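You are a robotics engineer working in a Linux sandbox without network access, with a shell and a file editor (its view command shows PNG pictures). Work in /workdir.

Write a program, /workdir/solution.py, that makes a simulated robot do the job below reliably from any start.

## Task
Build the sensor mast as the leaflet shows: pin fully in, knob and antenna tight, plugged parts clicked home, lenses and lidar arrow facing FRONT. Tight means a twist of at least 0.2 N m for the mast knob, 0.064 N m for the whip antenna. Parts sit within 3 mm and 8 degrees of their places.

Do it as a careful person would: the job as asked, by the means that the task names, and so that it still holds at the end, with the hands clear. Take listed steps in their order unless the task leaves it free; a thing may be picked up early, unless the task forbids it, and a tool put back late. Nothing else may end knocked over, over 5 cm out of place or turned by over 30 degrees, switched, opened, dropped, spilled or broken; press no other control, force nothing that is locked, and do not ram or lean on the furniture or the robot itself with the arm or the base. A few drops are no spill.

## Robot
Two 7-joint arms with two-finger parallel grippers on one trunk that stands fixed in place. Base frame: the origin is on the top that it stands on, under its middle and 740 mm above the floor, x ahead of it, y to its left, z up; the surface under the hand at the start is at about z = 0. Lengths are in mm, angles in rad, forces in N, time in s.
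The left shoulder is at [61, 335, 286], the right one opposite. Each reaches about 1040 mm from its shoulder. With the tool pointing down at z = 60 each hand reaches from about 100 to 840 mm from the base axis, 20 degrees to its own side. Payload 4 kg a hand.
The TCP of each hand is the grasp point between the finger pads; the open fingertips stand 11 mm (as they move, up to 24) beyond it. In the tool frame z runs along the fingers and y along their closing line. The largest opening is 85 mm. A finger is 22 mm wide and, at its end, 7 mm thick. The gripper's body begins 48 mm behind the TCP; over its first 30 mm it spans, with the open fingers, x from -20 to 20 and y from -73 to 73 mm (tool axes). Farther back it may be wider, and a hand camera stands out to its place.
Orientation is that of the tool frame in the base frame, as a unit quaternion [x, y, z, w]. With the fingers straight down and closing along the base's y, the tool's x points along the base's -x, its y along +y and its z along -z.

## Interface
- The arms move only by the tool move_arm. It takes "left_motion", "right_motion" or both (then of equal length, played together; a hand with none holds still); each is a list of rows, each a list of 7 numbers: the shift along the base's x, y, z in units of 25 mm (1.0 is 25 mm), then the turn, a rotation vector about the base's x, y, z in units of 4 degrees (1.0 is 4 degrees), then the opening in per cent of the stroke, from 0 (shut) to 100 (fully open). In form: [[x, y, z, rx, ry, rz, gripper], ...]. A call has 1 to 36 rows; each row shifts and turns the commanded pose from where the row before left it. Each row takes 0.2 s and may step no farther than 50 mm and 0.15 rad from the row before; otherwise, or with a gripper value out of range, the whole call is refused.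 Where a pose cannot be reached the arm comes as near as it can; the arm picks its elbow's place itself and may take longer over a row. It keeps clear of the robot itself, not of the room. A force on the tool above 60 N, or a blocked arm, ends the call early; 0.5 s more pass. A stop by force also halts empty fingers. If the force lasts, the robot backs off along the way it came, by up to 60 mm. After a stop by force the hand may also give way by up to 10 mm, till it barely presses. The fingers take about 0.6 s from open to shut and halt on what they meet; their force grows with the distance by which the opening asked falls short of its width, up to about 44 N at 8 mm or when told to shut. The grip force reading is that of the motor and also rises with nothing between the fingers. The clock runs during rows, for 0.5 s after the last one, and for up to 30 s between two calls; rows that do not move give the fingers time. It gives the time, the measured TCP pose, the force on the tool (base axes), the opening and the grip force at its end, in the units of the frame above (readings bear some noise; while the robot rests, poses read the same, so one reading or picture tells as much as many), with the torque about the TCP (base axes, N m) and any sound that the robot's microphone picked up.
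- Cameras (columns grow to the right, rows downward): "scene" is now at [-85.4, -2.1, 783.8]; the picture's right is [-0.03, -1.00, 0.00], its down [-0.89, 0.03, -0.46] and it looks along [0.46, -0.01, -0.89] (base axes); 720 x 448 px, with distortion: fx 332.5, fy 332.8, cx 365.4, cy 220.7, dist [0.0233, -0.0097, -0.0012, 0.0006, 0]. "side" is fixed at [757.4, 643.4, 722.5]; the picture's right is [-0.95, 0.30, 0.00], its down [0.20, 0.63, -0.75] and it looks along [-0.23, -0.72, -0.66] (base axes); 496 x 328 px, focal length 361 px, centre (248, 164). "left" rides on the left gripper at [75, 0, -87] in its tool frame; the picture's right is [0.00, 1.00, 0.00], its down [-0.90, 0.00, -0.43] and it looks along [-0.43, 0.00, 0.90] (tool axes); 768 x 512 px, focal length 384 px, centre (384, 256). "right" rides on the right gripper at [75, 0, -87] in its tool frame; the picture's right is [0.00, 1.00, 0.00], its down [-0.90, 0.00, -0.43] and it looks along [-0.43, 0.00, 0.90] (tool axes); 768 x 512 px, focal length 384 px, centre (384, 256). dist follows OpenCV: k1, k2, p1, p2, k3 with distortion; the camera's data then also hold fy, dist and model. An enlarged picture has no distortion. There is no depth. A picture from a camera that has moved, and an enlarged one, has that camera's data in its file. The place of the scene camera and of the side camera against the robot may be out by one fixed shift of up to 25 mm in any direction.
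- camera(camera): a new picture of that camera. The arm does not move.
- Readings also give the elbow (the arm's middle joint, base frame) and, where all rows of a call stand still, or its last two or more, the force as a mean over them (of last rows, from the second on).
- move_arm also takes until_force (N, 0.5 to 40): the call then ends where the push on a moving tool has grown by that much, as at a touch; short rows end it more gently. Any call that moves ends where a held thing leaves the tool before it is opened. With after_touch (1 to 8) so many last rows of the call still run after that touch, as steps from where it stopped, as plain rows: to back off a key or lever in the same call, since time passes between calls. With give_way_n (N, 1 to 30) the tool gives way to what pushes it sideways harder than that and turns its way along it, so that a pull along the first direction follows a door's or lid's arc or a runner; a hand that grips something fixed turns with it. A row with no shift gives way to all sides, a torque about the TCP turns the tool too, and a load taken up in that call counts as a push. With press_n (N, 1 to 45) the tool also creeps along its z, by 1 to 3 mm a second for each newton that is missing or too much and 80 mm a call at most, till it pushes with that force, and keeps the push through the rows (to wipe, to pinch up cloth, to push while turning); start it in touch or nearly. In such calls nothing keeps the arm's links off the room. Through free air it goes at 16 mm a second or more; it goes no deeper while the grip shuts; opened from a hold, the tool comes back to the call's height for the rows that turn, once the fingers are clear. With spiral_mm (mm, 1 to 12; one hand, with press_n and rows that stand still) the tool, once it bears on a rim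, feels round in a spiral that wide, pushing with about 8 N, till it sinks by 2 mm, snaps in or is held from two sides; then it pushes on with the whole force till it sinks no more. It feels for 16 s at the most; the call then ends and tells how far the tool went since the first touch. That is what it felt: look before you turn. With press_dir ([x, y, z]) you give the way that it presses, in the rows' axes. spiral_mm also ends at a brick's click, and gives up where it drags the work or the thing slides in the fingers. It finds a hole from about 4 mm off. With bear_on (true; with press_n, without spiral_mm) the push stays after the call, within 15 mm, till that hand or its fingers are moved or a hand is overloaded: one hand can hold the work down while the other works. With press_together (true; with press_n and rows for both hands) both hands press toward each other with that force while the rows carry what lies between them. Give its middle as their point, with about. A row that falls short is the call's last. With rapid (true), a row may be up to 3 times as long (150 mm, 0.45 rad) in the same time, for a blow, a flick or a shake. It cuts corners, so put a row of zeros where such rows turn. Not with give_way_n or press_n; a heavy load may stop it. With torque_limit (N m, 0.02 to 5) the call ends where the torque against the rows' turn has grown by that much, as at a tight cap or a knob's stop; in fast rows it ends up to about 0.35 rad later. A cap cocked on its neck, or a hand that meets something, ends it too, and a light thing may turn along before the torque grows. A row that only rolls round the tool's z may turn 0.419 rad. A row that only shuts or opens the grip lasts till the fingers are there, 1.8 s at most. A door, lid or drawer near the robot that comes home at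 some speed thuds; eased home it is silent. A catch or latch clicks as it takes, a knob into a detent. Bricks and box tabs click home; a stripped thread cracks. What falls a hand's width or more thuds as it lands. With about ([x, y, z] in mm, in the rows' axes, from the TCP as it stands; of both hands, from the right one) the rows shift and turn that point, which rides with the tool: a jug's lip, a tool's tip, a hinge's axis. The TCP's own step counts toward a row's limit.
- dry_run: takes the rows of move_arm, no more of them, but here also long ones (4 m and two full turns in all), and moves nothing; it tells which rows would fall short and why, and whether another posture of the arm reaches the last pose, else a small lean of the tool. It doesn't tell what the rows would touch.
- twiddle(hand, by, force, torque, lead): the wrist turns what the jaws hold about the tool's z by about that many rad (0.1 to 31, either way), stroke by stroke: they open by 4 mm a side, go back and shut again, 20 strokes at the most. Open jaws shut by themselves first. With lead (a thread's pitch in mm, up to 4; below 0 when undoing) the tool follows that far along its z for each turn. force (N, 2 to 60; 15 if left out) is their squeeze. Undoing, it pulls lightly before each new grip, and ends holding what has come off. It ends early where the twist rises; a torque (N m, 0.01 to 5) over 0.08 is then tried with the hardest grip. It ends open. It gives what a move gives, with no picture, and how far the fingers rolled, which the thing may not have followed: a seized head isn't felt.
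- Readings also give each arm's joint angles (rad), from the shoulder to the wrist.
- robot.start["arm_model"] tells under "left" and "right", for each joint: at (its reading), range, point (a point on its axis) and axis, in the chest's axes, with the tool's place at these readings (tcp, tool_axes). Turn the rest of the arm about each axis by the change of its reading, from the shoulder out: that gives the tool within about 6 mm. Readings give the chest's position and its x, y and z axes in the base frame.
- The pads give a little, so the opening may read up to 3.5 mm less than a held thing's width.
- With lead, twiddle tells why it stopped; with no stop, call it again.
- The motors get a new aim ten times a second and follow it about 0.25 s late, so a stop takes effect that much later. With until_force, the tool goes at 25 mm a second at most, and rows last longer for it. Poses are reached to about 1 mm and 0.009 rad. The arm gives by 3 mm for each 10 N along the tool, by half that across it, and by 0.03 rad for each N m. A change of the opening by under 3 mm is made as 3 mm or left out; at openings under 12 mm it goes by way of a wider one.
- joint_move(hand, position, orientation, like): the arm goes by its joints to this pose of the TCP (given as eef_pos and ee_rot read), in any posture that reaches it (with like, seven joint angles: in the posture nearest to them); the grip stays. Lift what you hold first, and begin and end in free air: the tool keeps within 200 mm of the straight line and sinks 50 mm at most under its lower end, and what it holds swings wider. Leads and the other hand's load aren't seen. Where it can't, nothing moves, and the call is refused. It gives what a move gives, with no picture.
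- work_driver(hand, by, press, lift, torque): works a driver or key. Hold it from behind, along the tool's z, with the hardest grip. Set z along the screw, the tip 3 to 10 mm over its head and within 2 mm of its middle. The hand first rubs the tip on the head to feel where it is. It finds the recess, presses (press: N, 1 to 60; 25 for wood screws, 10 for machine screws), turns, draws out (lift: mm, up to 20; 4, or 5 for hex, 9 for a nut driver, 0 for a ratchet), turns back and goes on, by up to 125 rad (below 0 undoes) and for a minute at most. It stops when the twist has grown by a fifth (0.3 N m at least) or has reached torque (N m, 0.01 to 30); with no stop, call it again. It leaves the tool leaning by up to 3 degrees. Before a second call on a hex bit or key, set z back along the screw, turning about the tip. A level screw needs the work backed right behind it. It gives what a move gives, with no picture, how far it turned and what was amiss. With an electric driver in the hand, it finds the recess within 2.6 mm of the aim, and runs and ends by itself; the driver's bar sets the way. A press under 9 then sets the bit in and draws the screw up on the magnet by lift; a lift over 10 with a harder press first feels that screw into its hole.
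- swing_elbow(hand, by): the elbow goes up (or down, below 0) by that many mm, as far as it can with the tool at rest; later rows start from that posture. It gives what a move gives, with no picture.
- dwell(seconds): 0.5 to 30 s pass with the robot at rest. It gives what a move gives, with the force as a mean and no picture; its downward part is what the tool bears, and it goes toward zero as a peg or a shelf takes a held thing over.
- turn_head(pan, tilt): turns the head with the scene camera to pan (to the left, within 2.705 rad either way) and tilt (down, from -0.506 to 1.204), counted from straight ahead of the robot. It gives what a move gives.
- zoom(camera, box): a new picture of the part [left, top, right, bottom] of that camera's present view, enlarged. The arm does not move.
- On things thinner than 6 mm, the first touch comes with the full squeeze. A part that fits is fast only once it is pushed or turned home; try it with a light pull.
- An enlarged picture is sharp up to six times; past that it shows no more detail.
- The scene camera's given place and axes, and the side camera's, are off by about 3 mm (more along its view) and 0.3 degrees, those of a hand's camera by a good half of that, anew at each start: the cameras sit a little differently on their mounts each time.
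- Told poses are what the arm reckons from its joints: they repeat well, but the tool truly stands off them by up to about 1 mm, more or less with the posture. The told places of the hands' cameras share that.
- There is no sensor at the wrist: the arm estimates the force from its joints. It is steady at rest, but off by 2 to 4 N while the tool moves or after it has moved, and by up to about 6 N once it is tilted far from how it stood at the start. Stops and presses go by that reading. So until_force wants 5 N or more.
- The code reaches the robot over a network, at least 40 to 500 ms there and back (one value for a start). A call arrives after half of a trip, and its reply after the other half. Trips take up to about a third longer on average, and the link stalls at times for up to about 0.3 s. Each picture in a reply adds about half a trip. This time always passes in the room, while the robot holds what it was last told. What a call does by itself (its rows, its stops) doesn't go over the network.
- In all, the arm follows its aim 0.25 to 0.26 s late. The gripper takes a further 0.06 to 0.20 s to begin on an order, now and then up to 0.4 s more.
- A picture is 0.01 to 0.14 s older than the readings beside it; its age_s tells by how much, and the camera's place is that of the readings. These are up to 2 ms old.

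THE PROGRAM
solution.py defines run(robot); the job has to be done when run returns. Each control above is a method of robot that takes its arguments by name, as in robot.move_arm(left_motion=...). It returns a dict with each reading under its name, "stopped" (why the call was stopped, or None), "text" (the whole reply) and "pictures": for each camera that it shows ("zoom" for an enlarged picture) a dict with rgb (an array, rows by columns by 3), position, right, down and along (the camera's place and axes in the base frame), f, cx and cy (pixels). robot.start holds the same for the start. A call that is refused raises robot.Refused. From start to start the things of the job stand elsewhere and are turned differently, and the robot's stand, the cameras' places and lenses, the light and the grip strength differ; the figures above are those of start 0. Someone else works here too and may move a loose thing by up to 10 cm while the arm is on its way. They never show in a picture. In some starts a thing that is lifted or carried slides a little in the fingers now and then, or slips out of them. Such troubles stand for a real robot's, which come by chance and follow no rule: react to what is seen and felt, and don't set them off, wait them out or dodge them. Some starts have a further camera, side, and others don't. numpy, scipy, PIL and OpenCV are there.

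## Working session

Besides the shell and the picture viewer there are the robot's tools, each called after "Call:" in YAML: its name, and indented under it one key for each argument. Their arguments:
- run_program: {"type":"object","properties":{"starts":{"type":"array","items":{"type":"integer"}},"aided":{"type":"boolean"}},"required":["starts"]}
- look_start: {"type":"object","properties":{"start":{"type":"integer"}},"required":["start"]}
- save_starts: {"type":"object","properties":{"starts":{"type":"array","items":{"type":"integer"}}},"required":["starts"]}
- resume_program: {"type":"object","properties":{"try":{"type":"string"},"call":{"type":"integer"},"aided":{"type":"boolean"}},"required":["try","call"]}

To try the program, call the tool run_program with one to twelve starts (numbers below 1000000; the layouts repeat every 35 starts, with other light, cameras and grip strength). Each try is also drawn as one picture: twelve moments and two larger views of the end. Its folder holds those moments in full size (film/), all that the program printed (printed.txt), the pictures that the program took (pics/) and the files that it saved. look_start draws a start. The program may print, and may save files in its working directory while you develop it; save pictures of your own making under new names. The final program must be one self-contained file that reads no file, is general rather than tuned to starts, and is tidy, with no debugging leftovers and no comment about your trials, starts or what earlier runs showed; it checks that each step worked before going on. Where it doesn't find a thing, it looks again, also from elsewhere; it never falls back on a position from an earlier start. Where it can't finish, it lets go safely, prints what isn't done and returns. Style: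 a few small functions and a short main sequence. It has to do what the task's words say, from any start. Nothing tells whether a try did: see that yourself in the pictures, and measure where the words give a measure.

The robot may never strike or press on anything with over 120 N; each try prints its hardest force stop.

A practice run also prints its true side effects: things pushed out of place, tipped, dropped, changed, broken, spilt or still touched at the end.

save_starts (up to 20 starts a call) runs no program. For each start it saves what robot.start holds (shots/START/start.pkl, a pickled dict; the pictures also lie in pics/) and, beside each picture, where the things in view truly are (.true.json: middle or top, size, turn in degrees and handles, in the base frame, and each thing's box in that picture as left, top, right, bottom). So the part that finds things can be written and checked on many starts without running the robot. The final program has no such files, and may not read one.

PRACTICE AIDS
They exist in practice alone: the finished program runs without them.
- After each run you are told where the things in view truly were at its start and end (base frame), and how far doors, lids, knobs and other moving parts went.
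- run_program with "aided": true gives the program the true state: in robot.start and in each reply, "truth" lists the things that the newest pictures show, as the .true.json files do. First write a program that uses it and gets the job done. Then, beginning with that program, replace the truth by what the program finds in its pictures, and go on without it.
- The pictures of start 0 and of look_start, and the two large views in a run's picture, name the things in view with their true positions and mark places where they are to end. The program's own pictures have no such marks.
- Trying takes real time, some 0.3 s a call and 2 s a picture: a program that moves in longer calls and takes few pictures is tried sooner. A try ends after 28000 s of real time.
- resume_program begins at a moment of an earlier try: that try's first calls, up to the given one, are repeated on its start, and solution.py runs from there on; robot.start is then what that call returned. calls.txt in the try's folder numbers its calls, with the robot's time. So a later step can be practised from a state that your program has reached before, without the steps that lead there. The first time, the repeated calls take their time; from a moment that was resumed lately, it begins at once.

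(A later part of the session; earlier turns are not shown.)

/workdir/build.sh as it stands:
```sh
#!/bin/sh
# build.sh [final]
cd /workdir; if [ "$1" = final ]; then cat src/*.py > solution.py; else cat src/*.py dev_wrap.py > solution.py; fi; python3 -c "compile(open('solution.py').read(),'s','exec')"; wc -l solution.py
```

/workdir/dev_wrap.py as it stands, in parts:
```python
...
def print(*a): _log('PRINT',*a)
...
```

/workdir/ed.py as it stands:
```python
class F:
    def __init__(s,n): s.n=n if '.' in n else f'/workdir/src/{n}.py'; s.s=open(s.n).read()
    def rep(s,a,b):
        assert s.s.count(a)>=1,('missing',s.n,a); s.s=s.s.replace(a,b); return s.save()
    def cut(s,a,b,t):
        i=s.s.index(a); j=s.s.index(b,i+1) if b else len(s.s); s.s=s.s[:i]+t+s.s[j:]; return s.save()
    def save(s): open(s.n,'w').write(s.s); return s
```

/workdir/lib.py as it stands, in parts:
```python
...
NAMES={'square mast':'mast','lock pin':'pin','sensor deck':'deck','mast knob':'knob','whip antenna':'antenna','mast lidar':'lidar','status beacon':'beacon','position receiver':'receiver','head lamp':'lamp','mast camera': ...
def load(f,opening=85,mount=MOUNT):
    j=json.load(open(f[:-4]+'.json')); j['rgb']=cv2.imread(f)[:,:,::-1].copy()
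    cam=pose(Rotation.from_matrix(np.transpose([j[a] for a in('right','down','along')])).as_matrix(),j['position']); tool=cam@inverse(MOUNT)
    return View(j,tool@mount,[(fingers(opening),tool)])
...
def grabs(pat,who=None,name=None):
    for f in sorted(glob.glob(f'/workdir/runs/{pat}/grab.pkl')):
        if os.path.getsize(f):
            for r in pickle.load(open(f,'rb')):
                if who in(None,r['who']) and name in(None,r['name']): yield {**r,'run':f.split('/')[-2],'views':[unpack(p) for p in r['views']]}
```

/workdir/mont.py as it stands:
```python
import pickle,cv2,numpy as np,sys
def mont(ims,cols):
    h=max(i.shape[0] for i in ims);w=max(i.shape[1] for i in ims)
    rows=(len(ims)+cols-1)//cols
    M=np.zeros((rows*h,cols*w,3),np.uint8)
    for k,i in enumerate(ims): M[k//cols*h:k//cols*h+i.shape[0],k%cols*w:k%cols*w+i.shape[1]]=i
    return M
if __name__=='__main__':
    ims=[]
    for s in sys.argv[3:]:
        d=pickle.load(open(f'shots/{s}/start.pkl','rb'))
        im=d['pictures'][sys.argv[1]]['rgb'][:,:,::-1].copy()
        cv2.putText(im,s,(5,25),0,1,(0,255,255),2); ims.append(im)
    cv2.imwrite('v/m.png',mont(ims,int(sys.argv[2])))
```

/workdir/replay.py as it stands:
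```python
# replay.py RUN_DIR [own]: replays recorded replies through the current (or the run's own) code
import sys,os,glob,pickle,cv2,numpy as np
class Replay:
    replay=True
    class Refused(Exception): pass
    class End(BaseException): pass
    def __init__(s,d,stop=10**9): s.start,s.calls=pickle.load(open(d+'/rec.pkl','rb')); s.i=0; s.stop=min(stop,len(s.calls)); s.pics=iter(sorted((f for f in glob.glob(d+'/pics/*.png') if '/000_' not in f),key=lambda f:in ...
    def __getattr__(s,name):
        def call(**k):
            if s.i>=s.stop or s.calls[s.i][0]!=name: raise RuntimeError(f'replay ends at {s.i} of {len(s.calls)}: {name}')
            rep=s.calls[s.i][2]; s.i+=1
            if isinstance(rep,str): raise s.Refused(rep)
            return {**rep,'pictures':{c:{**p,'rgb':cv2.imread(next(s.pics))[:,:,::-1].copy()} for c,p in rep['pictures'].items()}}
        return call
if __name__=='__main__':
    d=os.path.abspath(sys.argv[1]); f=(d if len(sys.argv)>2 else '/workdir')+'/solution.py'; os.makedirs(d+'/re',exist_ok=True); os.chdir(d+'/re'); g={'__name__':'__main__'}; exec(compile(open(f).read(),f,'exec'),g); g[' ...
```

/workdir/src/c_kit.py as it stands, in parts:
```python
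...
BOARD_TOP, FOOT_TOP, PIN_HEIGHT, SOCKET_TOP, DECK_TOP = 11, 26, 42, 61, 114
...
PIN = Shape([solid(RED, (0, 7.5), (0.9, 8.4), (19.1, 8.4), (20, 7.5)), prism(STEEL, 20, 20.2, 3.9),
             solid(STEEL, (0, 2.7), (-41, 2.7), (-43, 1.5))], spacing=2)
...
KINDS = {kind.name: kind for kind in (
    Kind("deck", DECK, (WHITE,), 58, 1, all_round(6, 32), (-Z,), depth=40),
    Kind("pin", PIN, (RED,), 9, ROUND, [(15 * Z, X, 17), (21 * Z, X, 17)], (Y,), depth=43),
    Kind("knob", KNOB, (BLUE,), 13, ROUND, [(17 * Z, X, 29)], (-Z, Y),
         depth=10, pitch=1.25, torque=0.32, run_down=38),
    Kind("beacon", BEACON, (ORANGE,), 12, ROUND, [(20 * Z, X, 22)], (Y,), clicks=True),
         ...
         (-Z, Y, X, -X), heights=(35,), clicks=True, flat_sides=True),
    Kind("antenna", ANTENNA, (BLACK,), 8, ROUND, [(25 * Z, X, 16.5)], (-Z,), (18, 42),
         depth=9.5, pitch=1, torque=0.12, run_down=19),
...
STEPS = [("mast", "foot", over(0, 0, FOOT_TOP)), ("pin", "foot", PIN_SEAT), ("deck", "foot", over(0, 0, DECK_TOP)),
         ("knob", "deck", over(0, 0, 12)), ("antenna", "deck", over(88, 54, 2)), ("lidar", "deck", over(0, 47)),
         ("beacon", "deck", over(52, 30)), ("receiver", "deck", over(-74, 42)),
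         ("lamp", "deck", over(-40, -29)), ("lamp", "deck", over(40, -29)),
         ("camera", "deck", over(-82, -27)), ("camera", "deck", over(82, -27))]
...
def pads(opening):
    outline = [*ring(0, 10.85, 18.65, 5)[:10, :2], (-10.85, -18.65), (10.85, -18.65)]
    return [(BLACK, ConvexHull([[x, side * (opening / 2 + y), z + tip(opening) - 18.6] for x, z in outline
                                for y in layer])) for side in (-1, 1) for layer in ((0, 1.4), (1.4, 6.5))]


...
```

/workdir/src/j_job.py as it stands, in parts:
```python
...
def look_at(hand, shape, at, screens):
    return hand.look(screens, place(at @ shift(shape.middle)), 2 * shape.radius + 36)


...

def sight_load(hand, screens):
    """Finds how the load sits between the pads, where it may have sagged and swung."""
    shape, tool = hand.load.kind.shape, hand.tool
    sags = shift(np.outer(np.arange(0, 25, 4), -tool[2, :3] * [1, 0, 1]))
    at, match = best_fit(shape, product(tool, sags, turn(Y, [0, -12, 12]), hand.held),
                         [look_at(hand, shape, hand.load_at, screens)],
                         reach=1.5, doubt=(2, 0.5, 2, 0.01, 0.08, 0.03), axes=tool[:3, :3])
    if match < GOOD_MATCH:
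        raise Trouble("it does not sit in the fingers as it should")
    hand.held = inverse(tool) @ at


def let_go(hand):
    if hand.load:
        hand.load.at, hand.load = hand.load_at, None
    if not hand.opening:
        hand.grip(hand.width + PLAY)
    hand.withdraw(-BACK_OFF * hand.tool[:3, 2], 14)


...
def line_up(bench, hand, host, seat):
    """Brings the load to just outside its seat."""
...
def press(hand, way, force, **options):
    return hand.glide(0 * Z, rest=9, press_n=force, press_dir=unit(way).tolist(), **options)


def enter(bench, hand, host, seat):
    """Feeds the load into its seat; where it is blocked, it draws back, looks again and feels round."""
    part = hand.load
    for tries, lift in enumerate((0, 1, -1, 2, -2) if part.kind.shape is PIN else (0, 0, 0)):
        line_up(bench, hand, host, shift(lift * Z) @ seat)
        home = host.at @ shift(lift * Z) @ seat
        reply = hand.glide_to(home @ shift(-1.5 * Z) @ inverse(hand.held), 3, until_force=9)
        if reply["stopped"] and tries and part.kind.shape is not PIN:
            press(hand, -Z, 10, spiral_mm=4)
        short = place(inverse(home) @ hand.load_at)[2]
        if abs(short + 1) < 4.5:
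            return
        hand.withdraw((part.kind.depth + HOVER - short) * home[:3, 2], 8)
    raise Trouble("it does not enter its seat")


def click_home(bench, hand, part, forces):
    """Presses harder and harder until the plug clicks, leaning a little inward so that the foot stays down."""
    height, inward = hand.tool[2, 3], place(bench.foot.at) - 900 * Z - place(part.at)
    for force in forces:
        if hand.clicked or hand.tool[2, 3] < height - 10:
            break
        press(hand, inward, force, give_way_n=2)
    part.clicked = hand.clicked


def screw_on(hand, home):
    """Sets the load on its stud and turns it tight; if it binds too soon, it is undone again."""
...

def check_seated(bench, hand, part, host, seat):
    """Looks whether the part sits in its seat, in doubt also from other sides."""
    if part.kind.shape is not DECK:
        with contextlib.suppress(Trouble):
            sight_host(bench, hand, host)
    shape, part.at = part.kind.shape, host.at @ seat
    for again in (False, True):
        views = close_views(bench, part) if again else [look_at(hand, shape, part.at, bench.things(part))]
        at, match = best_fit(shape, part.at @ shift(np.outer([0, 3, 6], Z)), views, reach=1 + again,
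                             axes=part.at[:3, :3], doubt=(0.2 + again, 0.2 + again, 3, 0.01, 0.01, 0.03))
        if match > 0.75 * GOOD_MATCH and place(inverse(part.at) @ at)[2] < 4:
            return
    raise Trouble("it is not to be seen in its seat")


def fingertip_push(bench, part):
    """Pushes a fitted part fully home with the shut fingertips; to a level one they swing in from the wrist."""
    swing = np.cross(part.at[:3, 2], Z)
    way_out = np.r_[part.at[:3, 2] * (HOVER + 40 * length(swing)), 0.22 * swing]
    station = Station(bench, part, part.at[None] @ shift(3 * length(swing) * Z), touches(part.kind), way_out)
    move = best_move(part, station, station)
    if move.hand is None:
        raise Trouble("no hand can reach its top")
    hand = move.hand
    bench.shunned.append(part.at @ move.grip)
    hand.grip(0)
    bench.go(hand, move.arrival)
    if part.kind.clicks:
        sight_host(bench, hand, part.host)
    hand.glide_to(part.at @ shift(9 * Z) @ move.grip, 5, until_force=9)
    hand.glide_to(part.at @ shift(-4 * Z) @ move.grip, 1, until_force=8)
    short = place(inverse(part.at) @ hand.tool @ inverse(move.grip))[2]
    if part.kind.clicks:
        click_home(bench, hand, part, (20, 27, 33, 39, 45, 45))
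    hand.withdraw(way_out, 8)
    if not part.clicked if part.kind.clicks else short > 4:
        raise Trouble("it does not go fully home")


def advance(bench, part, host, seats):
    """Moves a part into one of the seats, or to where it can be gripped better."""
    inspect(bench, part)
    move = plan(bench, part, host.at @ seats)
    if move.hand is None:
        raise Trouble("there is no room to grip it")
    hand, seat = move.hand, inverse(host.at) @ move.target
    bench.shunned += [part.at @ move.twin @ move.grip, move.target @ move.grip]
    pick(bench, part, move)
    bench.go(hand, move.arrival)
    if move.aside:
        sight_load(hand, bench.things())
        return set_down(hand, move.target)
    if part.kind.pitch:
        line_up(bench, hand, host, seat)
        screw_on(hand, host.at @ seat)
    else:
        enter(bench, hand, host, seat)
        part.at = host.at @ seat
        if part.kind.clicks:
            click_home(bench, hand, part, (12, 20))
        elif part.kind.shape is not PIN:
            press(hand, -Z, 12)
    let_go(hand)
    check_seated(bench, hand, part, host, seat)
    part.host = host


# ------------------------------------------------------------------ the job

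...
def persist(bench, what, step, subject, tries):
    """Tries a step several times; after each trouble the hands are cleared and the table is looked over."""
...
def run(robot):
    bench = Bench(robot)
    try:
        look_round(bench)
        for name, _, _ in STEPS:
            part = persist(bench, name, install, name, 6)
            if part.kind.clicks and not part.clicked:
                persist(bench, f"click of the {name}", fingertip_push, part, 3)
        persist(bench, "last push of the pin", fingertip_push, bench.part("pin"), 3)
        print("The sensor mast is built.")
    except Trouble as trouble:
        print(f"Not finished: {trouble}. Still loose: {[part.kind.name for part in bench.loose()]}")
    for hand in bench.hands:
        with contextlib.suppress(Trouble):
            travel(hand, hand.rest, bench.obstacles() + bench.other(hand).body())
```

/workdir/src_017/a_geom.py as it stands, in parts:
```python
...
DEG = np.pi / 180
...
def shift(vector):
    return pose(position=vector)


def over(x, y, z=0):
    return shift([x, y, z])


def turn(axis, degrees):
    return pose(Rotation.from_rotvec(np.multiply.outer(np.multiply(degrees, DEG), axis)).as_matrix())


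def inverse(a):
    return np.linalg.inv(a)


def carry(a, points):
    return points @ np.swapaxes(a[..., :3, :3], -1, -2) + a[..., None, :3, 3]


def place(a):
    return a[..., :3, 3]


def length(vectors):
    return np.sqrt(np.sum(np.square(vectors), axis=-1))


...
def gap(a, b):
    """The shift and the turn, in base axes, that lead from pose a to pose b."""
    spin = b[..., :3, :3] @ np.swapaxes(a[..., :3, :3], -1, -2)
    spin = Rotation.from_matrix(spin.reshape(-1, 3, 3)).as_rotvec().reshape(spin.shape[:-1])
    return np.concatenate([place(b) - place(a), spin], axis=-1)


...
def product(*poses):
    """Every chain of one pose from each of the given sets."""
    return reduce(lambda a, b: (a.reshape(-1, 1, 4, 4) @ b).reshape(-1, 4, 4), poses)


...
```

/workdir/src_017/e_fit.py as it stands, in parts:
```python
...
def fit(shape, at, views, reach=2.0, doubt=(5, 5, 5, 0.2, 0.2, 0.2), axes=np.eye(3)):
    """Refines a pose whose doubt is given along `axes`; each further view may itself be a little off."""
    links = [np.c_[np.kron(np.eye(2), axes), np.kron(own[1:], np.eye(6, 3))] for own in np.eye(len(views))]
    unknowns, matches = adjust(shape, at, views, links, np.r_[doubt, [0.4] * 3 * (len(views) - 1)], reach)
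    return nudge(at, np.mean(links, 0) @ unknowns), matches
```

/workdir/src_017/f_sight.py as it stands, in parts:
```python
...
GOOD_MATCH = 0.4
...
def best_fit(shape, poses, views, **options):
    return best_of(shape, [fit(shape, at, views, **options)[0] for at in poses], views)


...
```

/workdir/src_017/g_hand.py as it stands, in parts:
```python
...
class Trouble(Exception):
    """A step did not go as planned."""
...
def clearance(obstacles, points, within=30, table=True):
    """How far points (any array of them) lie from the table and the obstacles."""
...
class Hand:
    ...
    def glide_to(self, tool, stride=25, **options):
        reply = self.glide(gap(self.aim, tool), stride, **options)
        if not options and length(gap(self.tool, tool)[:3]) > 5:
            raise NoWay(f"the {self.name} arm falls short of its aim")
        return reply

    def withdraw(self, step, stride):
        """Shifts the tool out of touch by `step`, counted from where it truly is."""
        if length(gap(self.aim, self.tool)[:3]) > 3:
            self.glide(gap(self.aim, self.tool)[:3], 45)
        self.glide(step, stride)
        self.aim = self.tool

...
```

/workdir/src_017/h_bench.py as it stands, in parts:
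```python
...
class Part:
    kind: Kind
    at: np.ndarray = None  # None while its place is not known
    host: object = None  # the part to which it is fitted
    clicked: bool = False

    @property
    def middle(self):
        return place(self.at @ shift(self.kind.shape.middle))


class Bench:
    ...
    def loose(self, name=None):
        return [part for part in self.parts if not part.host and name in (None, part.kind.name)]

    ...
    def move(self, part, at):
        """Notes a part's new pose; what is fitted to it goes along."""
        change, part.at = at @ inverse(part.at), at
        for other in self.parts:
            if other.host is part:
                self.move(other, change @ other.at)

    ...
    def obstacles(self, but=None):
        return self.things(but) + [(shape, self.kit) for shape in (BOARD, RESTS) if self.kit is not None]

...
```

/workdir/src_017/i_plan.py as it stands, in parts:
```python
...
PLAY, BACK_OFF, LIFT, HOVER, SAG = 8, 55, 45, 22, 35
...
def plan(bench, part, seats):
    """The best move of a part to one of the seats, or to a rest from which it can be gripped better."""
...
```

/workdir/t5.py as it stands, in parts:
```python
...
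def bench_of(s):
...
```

View /workdir/v/m.png

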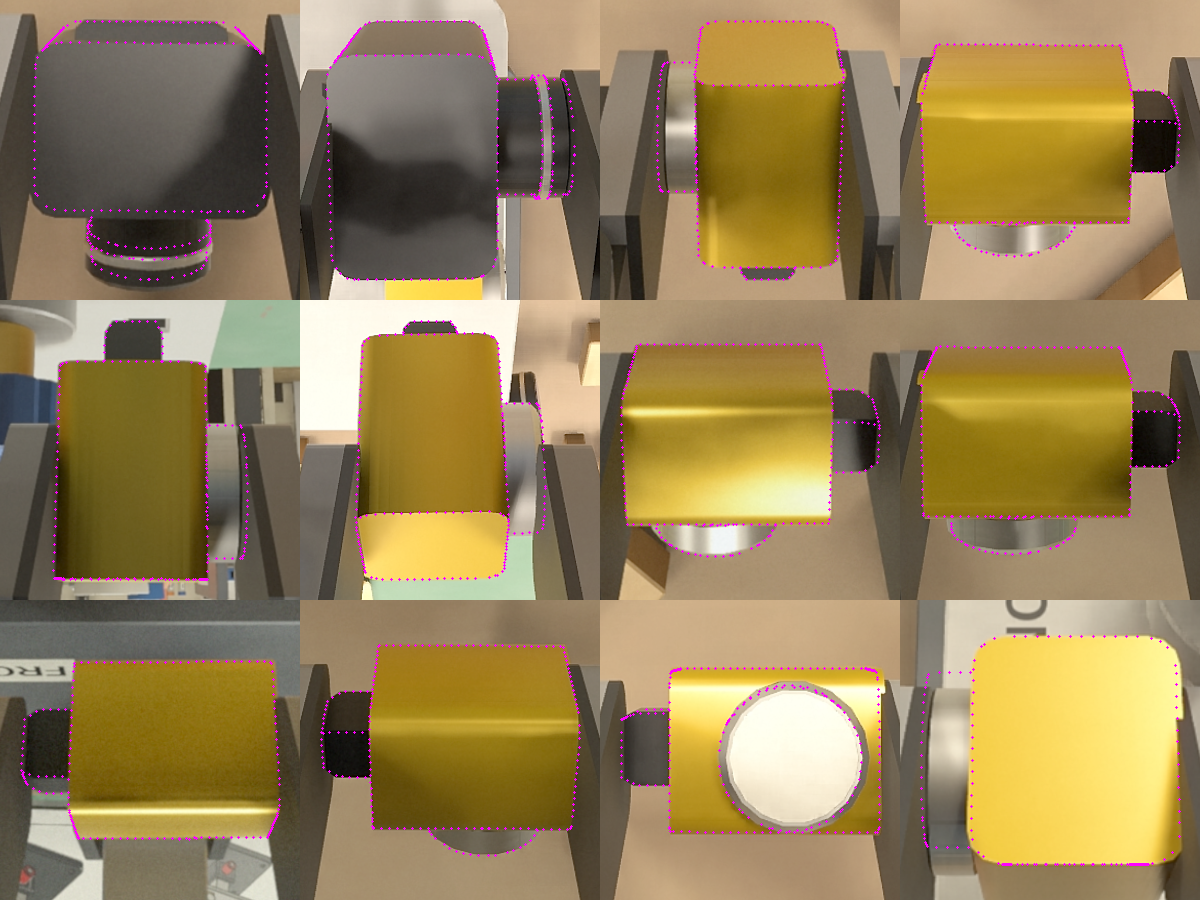

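```bash
cd /workdir; python3 - <<'E'
from ed import F
j=F('j_job')
j.cut('def sight_load(','def let_go(','''def sight_load(hand, screens):
    """Finds how the load sits between the pads. One picture tells little about its distance from the
    camera, so that is left as it was, unless the load has plainly sagged or swung."""
    shape, tool = hand.load.kind.shape, hand.tool
    view = look_at(hand, shape, hand.load_at, screens)
    sight, fall = tool @ turn(Y, [-36, np.arctan2(-tool[2, 0], -tool[2, 2]) / DEG])
    at, matches = fit(shape, hand.load_at, [view], 1.5, (2, 0.5, 0.1, 0.005, 0.01, 0.02), sight[:3, :3])
    swings = tool @ shift(10 * Z) @ turn(Y, [0, -6, 6, -13, 13]) @ shift(-10 * Z) @ hand.held
    slid, match = best_fit(shape, product(shift(np.outer(np.arange(0, 25, 4), fall[:3, 2])), swings), [view],
                           reach=1.5, doubt=(0.1, 0.5, 2, 0.01, 0.06, 0.03), axes=fall[:3, :3])
    if max(match, matches.mean()) < GOOD_MATCH:
        raise Trouble("it does not sit in the fingers as it should")
    plainly = match > 1.15 * matches.mean() or length(gap(hand.load_at, at)[:3]) > 2 and match > matches.mean()
    hand.held = inverse(tool) @ (slid if plainly else at)


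''')
E
cat > t15.py <<'E'
from lib import *
import lib,types
inv={v:k for k,v in NAMES.items()}; tl=lambda a:np.arccos(np.clip(a[2,2],-1,1))/DEG
for r in sorted(grabs(sys.argv[1],'sight_load'),key=lambda r:r['name']):
    k=KINDS[r['name']]; tool=r['tool']; a0=r['at']; h=types.SimpleNamespace(load=Part(k),tool=tool,held=inverse(tool)@a0,load_at=a0); lib.look_at=lambda *a:r['views'][0]; t=time.time()
    try: sight_load(h,[])
    except Trouble as e: print(r['run'],r['name'],e); continue
    a=tool@h.held; d=place(a)-place(a0); p=place(a@shift(k.shape.middle)); T=min([t for t in r['truth'] if t['name']==inv[r['name']]],key=lambda t:length(t['centre']-p))
    if length(d)>1.3 or abs(p[2]-T['centre'][2])>1.6 or abs(tl(a)-T['tilt'])>1.5: print(r['run'],r['name'],'moved',d,'upright'*int(a[2,2]>.9),'err',p-T['centre'],f"{tl(a)-T['tilt']:.1f}")
print(time.time()-t)
E
OMP_NUM_THREADS=1 python3 t15.py '017_*'
```

```text
017_start1 camera moved [  1.96  -1.55 -19.33] upright err [-0.35 -0.05 -1.27] -0.4
017_start13 camera moved [-0.13  0.05 -2.34] upright err [ 1.5  -0.06 -0.3 ] -0.5
017_start27 camera moved [ 0.37  0.36 -0.09]  err [ 0.53  0.01 -1.7 ] -0.1
017_start8 deck moved [-0.23  0.43 -7.62] upright err [-0.59  0.64 -0.53] 0.3
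017_start1 lamp moved [ 0.45  0.49 -4.78]  err [ 0.39  0.71 -1.12] -0.2
017_start13 lamp moved [-0.03 -2.38  0.14] upright err [ 1.35 -1.15 -1.29] -0.5
017_start20 lamp moved [ 1.13 -1.09 -3.43]  err [-0.46 -0.18 -2.44] -0.4
017_start27 lamp moved [ 0.2   0.01 -0.01] upright err [0.25 0.18 0.72] -1.7
017_start31 lamp moved [ 0.17 -0.03 -0.04]  err [-0.21  0.21 -1.63] 0.0
017_start31 lamp moved [-1.39  1.24 -2.51]  err [-1.08  0.97 -2.28] -0.6
017_start31 mast moved [ 0.38  0.19 -0.15] upright err [-1.15 -1.05 -2.02] 0.8
017_start1 pin moved [ 0.34  0.18 -0.25]  err [-2.24  0.8  -3.36] -1.4
017_start1 pin moved [ 1.56 -0.37  1.37]  err [-1.24  0.59 -1.62] 1.3
017_start1 pin moved [ 1.51 -0.38  1.7 ]  err [-2.35  0.95 -1.16] 0.8
017_start1 pin moved [ 1.51 -0.43  1.01]  err [-1.75  0.03 -2.43] 0.9
017_start4 pin moved [ 1.51 -0.57  2.16]  err [-0.73 -0.17 -0.04] 0.9
017_start4 pin moved [ 1.53 -0.78  2.15]  err [-1.01  0.53 -1.24] 1.1
017_start4 pin moved [ 1.51 -0.61  2.21]  err [-0.58  0.25 -1.44] 1.0
017_start4 pin moved [ 1.52 -0.49  1.52]  err [-1.15  0.22 -1.4 ] 1.0
1.4115910530090332
```

```bash
cd /workdir; python3 - <<'E'
from ed import F
F('c_kit').rep("[(25 * Z, X, 16.5)], (-Z,), (18, 42),","[(25 * Z, X, 16.5)], (-Z, Y), (18, 42),")
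F('h_bench').rep("    clicked: bool = False\n","    home: bool = False  # whether it is fully in its seat\n")
j=F('j_job')
j.cut('def enter(','def click_home(','''def enter(bench, hand, host, seat):
    """Feeds the load into its seat, and tells how far it still stands out. Where it is blocked at the
    mouth, it draws back, looks again and feels round."""
    kind = hand.load.kind
    for tries, lift in enumerate((0, 0, 1.5, -1.5) if kind.shape is PIN else (0, 0, 0)):
        line_up(bench, hand, host, shift(lift * Z) @ seat)
        home = host.at @ shift(lift * Z) @ seat
        reply = hand.glide_to(home @ shift(-1.5 * Z) @ inverse(hand.held), 3, until_force=9)
        if reply["stopped"] and tries and kind.shape is not PIN:
            press(hand, -Z, 10, spiral_mm=4)
        short = place(inverse(home) @ hand.load_at)[2]
        if -5.5 < short < (32 if kind.shape is PIN else 3.5):
            return short
        hand.withdraw((kind.depth + HOVER - short) * home[:3, 2], 8)
    raise Trouble("it does not enter its seat")


''')
j.rep("    part.clicked = hand.clicked","    part.home = hand.clicked")
j.rep('''    if not part.clicked if part.kind.clicks else short > 4:
''','''    if not part.home:
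''')
j.rep('''    short = place(inverse(part.at) @ hand.tool @ inverse(move.grip))[2]
''','''    part.home = place(inverse(part.at) @ hand.tool @ inverse(move.grip))[2] < 4
''')
j.cut('''    if part.kind.pitch:
        line_up(bench, hand, host, seat)''','# ------------------------------------------------------------------ the job','''    short = seat_load(bench, hand, host, seat)
    let_go(hand)
    check_seated(bench, hand, part, host, seat @ shift(short * (short > 3.5) * Z))
    part.host, part.at = host, host.at @ seat


''')
j.rep('''def check_seated(''','''def seat_load(bench, hand, host, seat):
    """Screws or plugs the load in, as far as the grip allows, and tells how far it then stands out."""
    part = hand.load
    if part.kind.pitch:
        line_up(bench, hand, host, seat)
        screw_on(hand, host.at @ seat)
    short = enter(bench, hand, host, seat) if hand.load else 0
    part.at, part.home = host.at @ seat, short < 3.5
    if part.kind.clicks:
        click_home(bench, hand, part, (12, 20))
    elif hand.load and part.kind.shape is not PIN:
        press(hand, -Z, 12)
    return short


def check_seated(''')
j.rep('''            if part.kind.clicks and not part.clicked:
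                persist(bench, f"click of the {name}", fingertip_push, part, 3)''','''            if not part.home:
                persist(bench, f"push on the {name}", fingertip_push, part, 3)''')
j.rep("last push of the pin","last push on the pin")
E
cat > t16.py <<'E'
# offline: planner on random drop poses. t16.py seed count
from t5 import *
rng=np.random.default_rng(int(sys.argv[1]))
def stable(shape):
    out=[]
    for L in shape.lies:
        c=carry(L,shape.corners); foot=c[c[:,2]<.6,:2]; g=carry(L,shape.skin.mean(0)[None])[0,:2]
        pts=np.vstack([foot+d for d in([1,0],[-1,0],[0,1],[0,-1])]); H=ConvexHull(pts).equations
        if (H[:,:2]@g+H[:,2]).max()<0: out.append(L)
    return np.array(out)
def case(seed):
    rng=np.random.default_rng(seed); s=int(rng.integers(35)); k=int(rng.integers(12)); b=bench_of(s)
    for name,host,seat in STEPS[:k]: p=b.loose(name)[0]; p.host=b.part(host); p.at=p.host.at@seat
    name,host,seat=STEPS[k]; p=b.loose(name)[0]; H=b.part(host); L=stable(p.kind.shape); ob=b.obstacles(p); src=p.middle if p.at is not None else place(b.kit)
    cls=np.round(L[:,2,2],1); l=L[rng.choice(np.flatnonzero(cls==rng.choice(np.unique(cls))))]
    while True:
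        xy=src+rng.random()*(place(H.at@seat)-src)+rng.normal(size=3)*35; T=over(*xy[:2])@turn(Z,rng.random()*360)@l
        if place(inverse(b.kit)@T)[1]<-175: continue
        for z in(0,BOARD_TOP,FOOT_TOP,DECK_TOP)[::int(rng.choice([1,-1]))]:
            pts=carry(shift(z*Z)@T,np.vstack([p.kind.shape.skin,p.kind.shape.corners])); low=pts[pts[:,2]<z+.6]
            if clearance(ob,pts).min()>-.3 and clearance(ob,low).max()<1: p.at=shift(z*Z)@T; return s,b,p,H.at@np.array([x for o,_,x in STEPS[k:] if o==name]),z
if __name__=='__main__':
  for seed in range(int(sys.argv[1]),int(sys.argv[1])+int(sys.argv[2])):
    s,b,p,seats,z=case(seed); out=[f'{seed} L{s} {p.kind.name} z{z} {place(inverse(b.kit)@shift(p.middle))[:2].round()} up {p.at[2,:3].round(1)}']; t0=time.time()
    for n in range(6):
        m=plan(b,p,seats)
        if m.hand is None or n==5: out.append('FAIL'); break
        out.append(f'{"*"*m.aside}{m.cost:.0f}'); p.at=m.target
        if not m.aside: break
    print(*out,f'{time.time()-t0:.0f}s',flush=True)
E
./build.sh; export OMP_NUM_THREADS=1; (timeout 560 python3 t16.py 0 200 > v/d0.txt 2>&1 & timeout 560 python3 t16.py 1000 200 > v/d1.txt 2>&1; wait); cat v/d0.txt v/d1.txt | wc -l; grep -h "FAIL\|Error" v/d0.txt v/d1.txt | sort -k3
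```

```text
1719 solution.py
84
1002 L21 antenna z11 [98. 35.] up [0. 0. 1.] FAIL 9s
16 L18 beacon z11 [69. 73.] up [0. 0. 1.] FAIL 6s
51 L13 camera z11 [ 88. -48.] up [0. 0. 1.] FAIL 20s
31 L19 camera z11 [-117.  -24.] up [-0.9  0.4  0. ] FAIL 24s
28 L23 camera z11 [-119.  -27.] up [ 0.   0.4 -0.9] FAIL 23s
46 L17 camera z11 [-283.  -79.] up [ 0.   0.4 -0.9] FAIL 21s
10 L27 camera z11 [127.   6.] up [ 0.   0.4 -0.9] FAIL 19s
1019 L11 deck z11 [-65. 120.] up [-0.  0. -1.] FAIL 21s
40 L19 lamp z11 [-97. -24.] up [-0.  0. -1.] FAIL 15s
42 L3 lamp z11 [106. -41.] up [0.  0.8 0.6] FAIL 12s
21 L10 lamp z26 [ 48. -36.] up [ 0. -1.  0.] FAIL 12s
19 L20 lidar z11 [94. 54.] up [-0.9 -0.4 -0. ] FAIL 30s
1009 L25 mast z11 [-98. -92.] up [ 0. -1.  0.] FAIL 23s
7 L33 receiver z26 [42. 36.] up [-0.4  0.   0.9] FAIL 20s
```

```bash
cd /workdir; OMP_NUM_THREADS=1 timeout 400 python3 replay.py runs/017_start34; tail -n 100000 runs/017_start34/re/log.txt | grep "PRINT\|CRASH\|PLAN" | tail -4
```

```text
PLAN mast cost 0.4 left  w 25 tilts 0 0 tip [0 0 54] cpu 1.1
PLAN pin cost 1.4 left  w 17 tilts 33 30 tip [0 4 19] cpu 3.4
PRINT pin: the left arm falls short of its aim
CRASH RuntimeError('replay ends at 56 of 430: joint_move') 
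```

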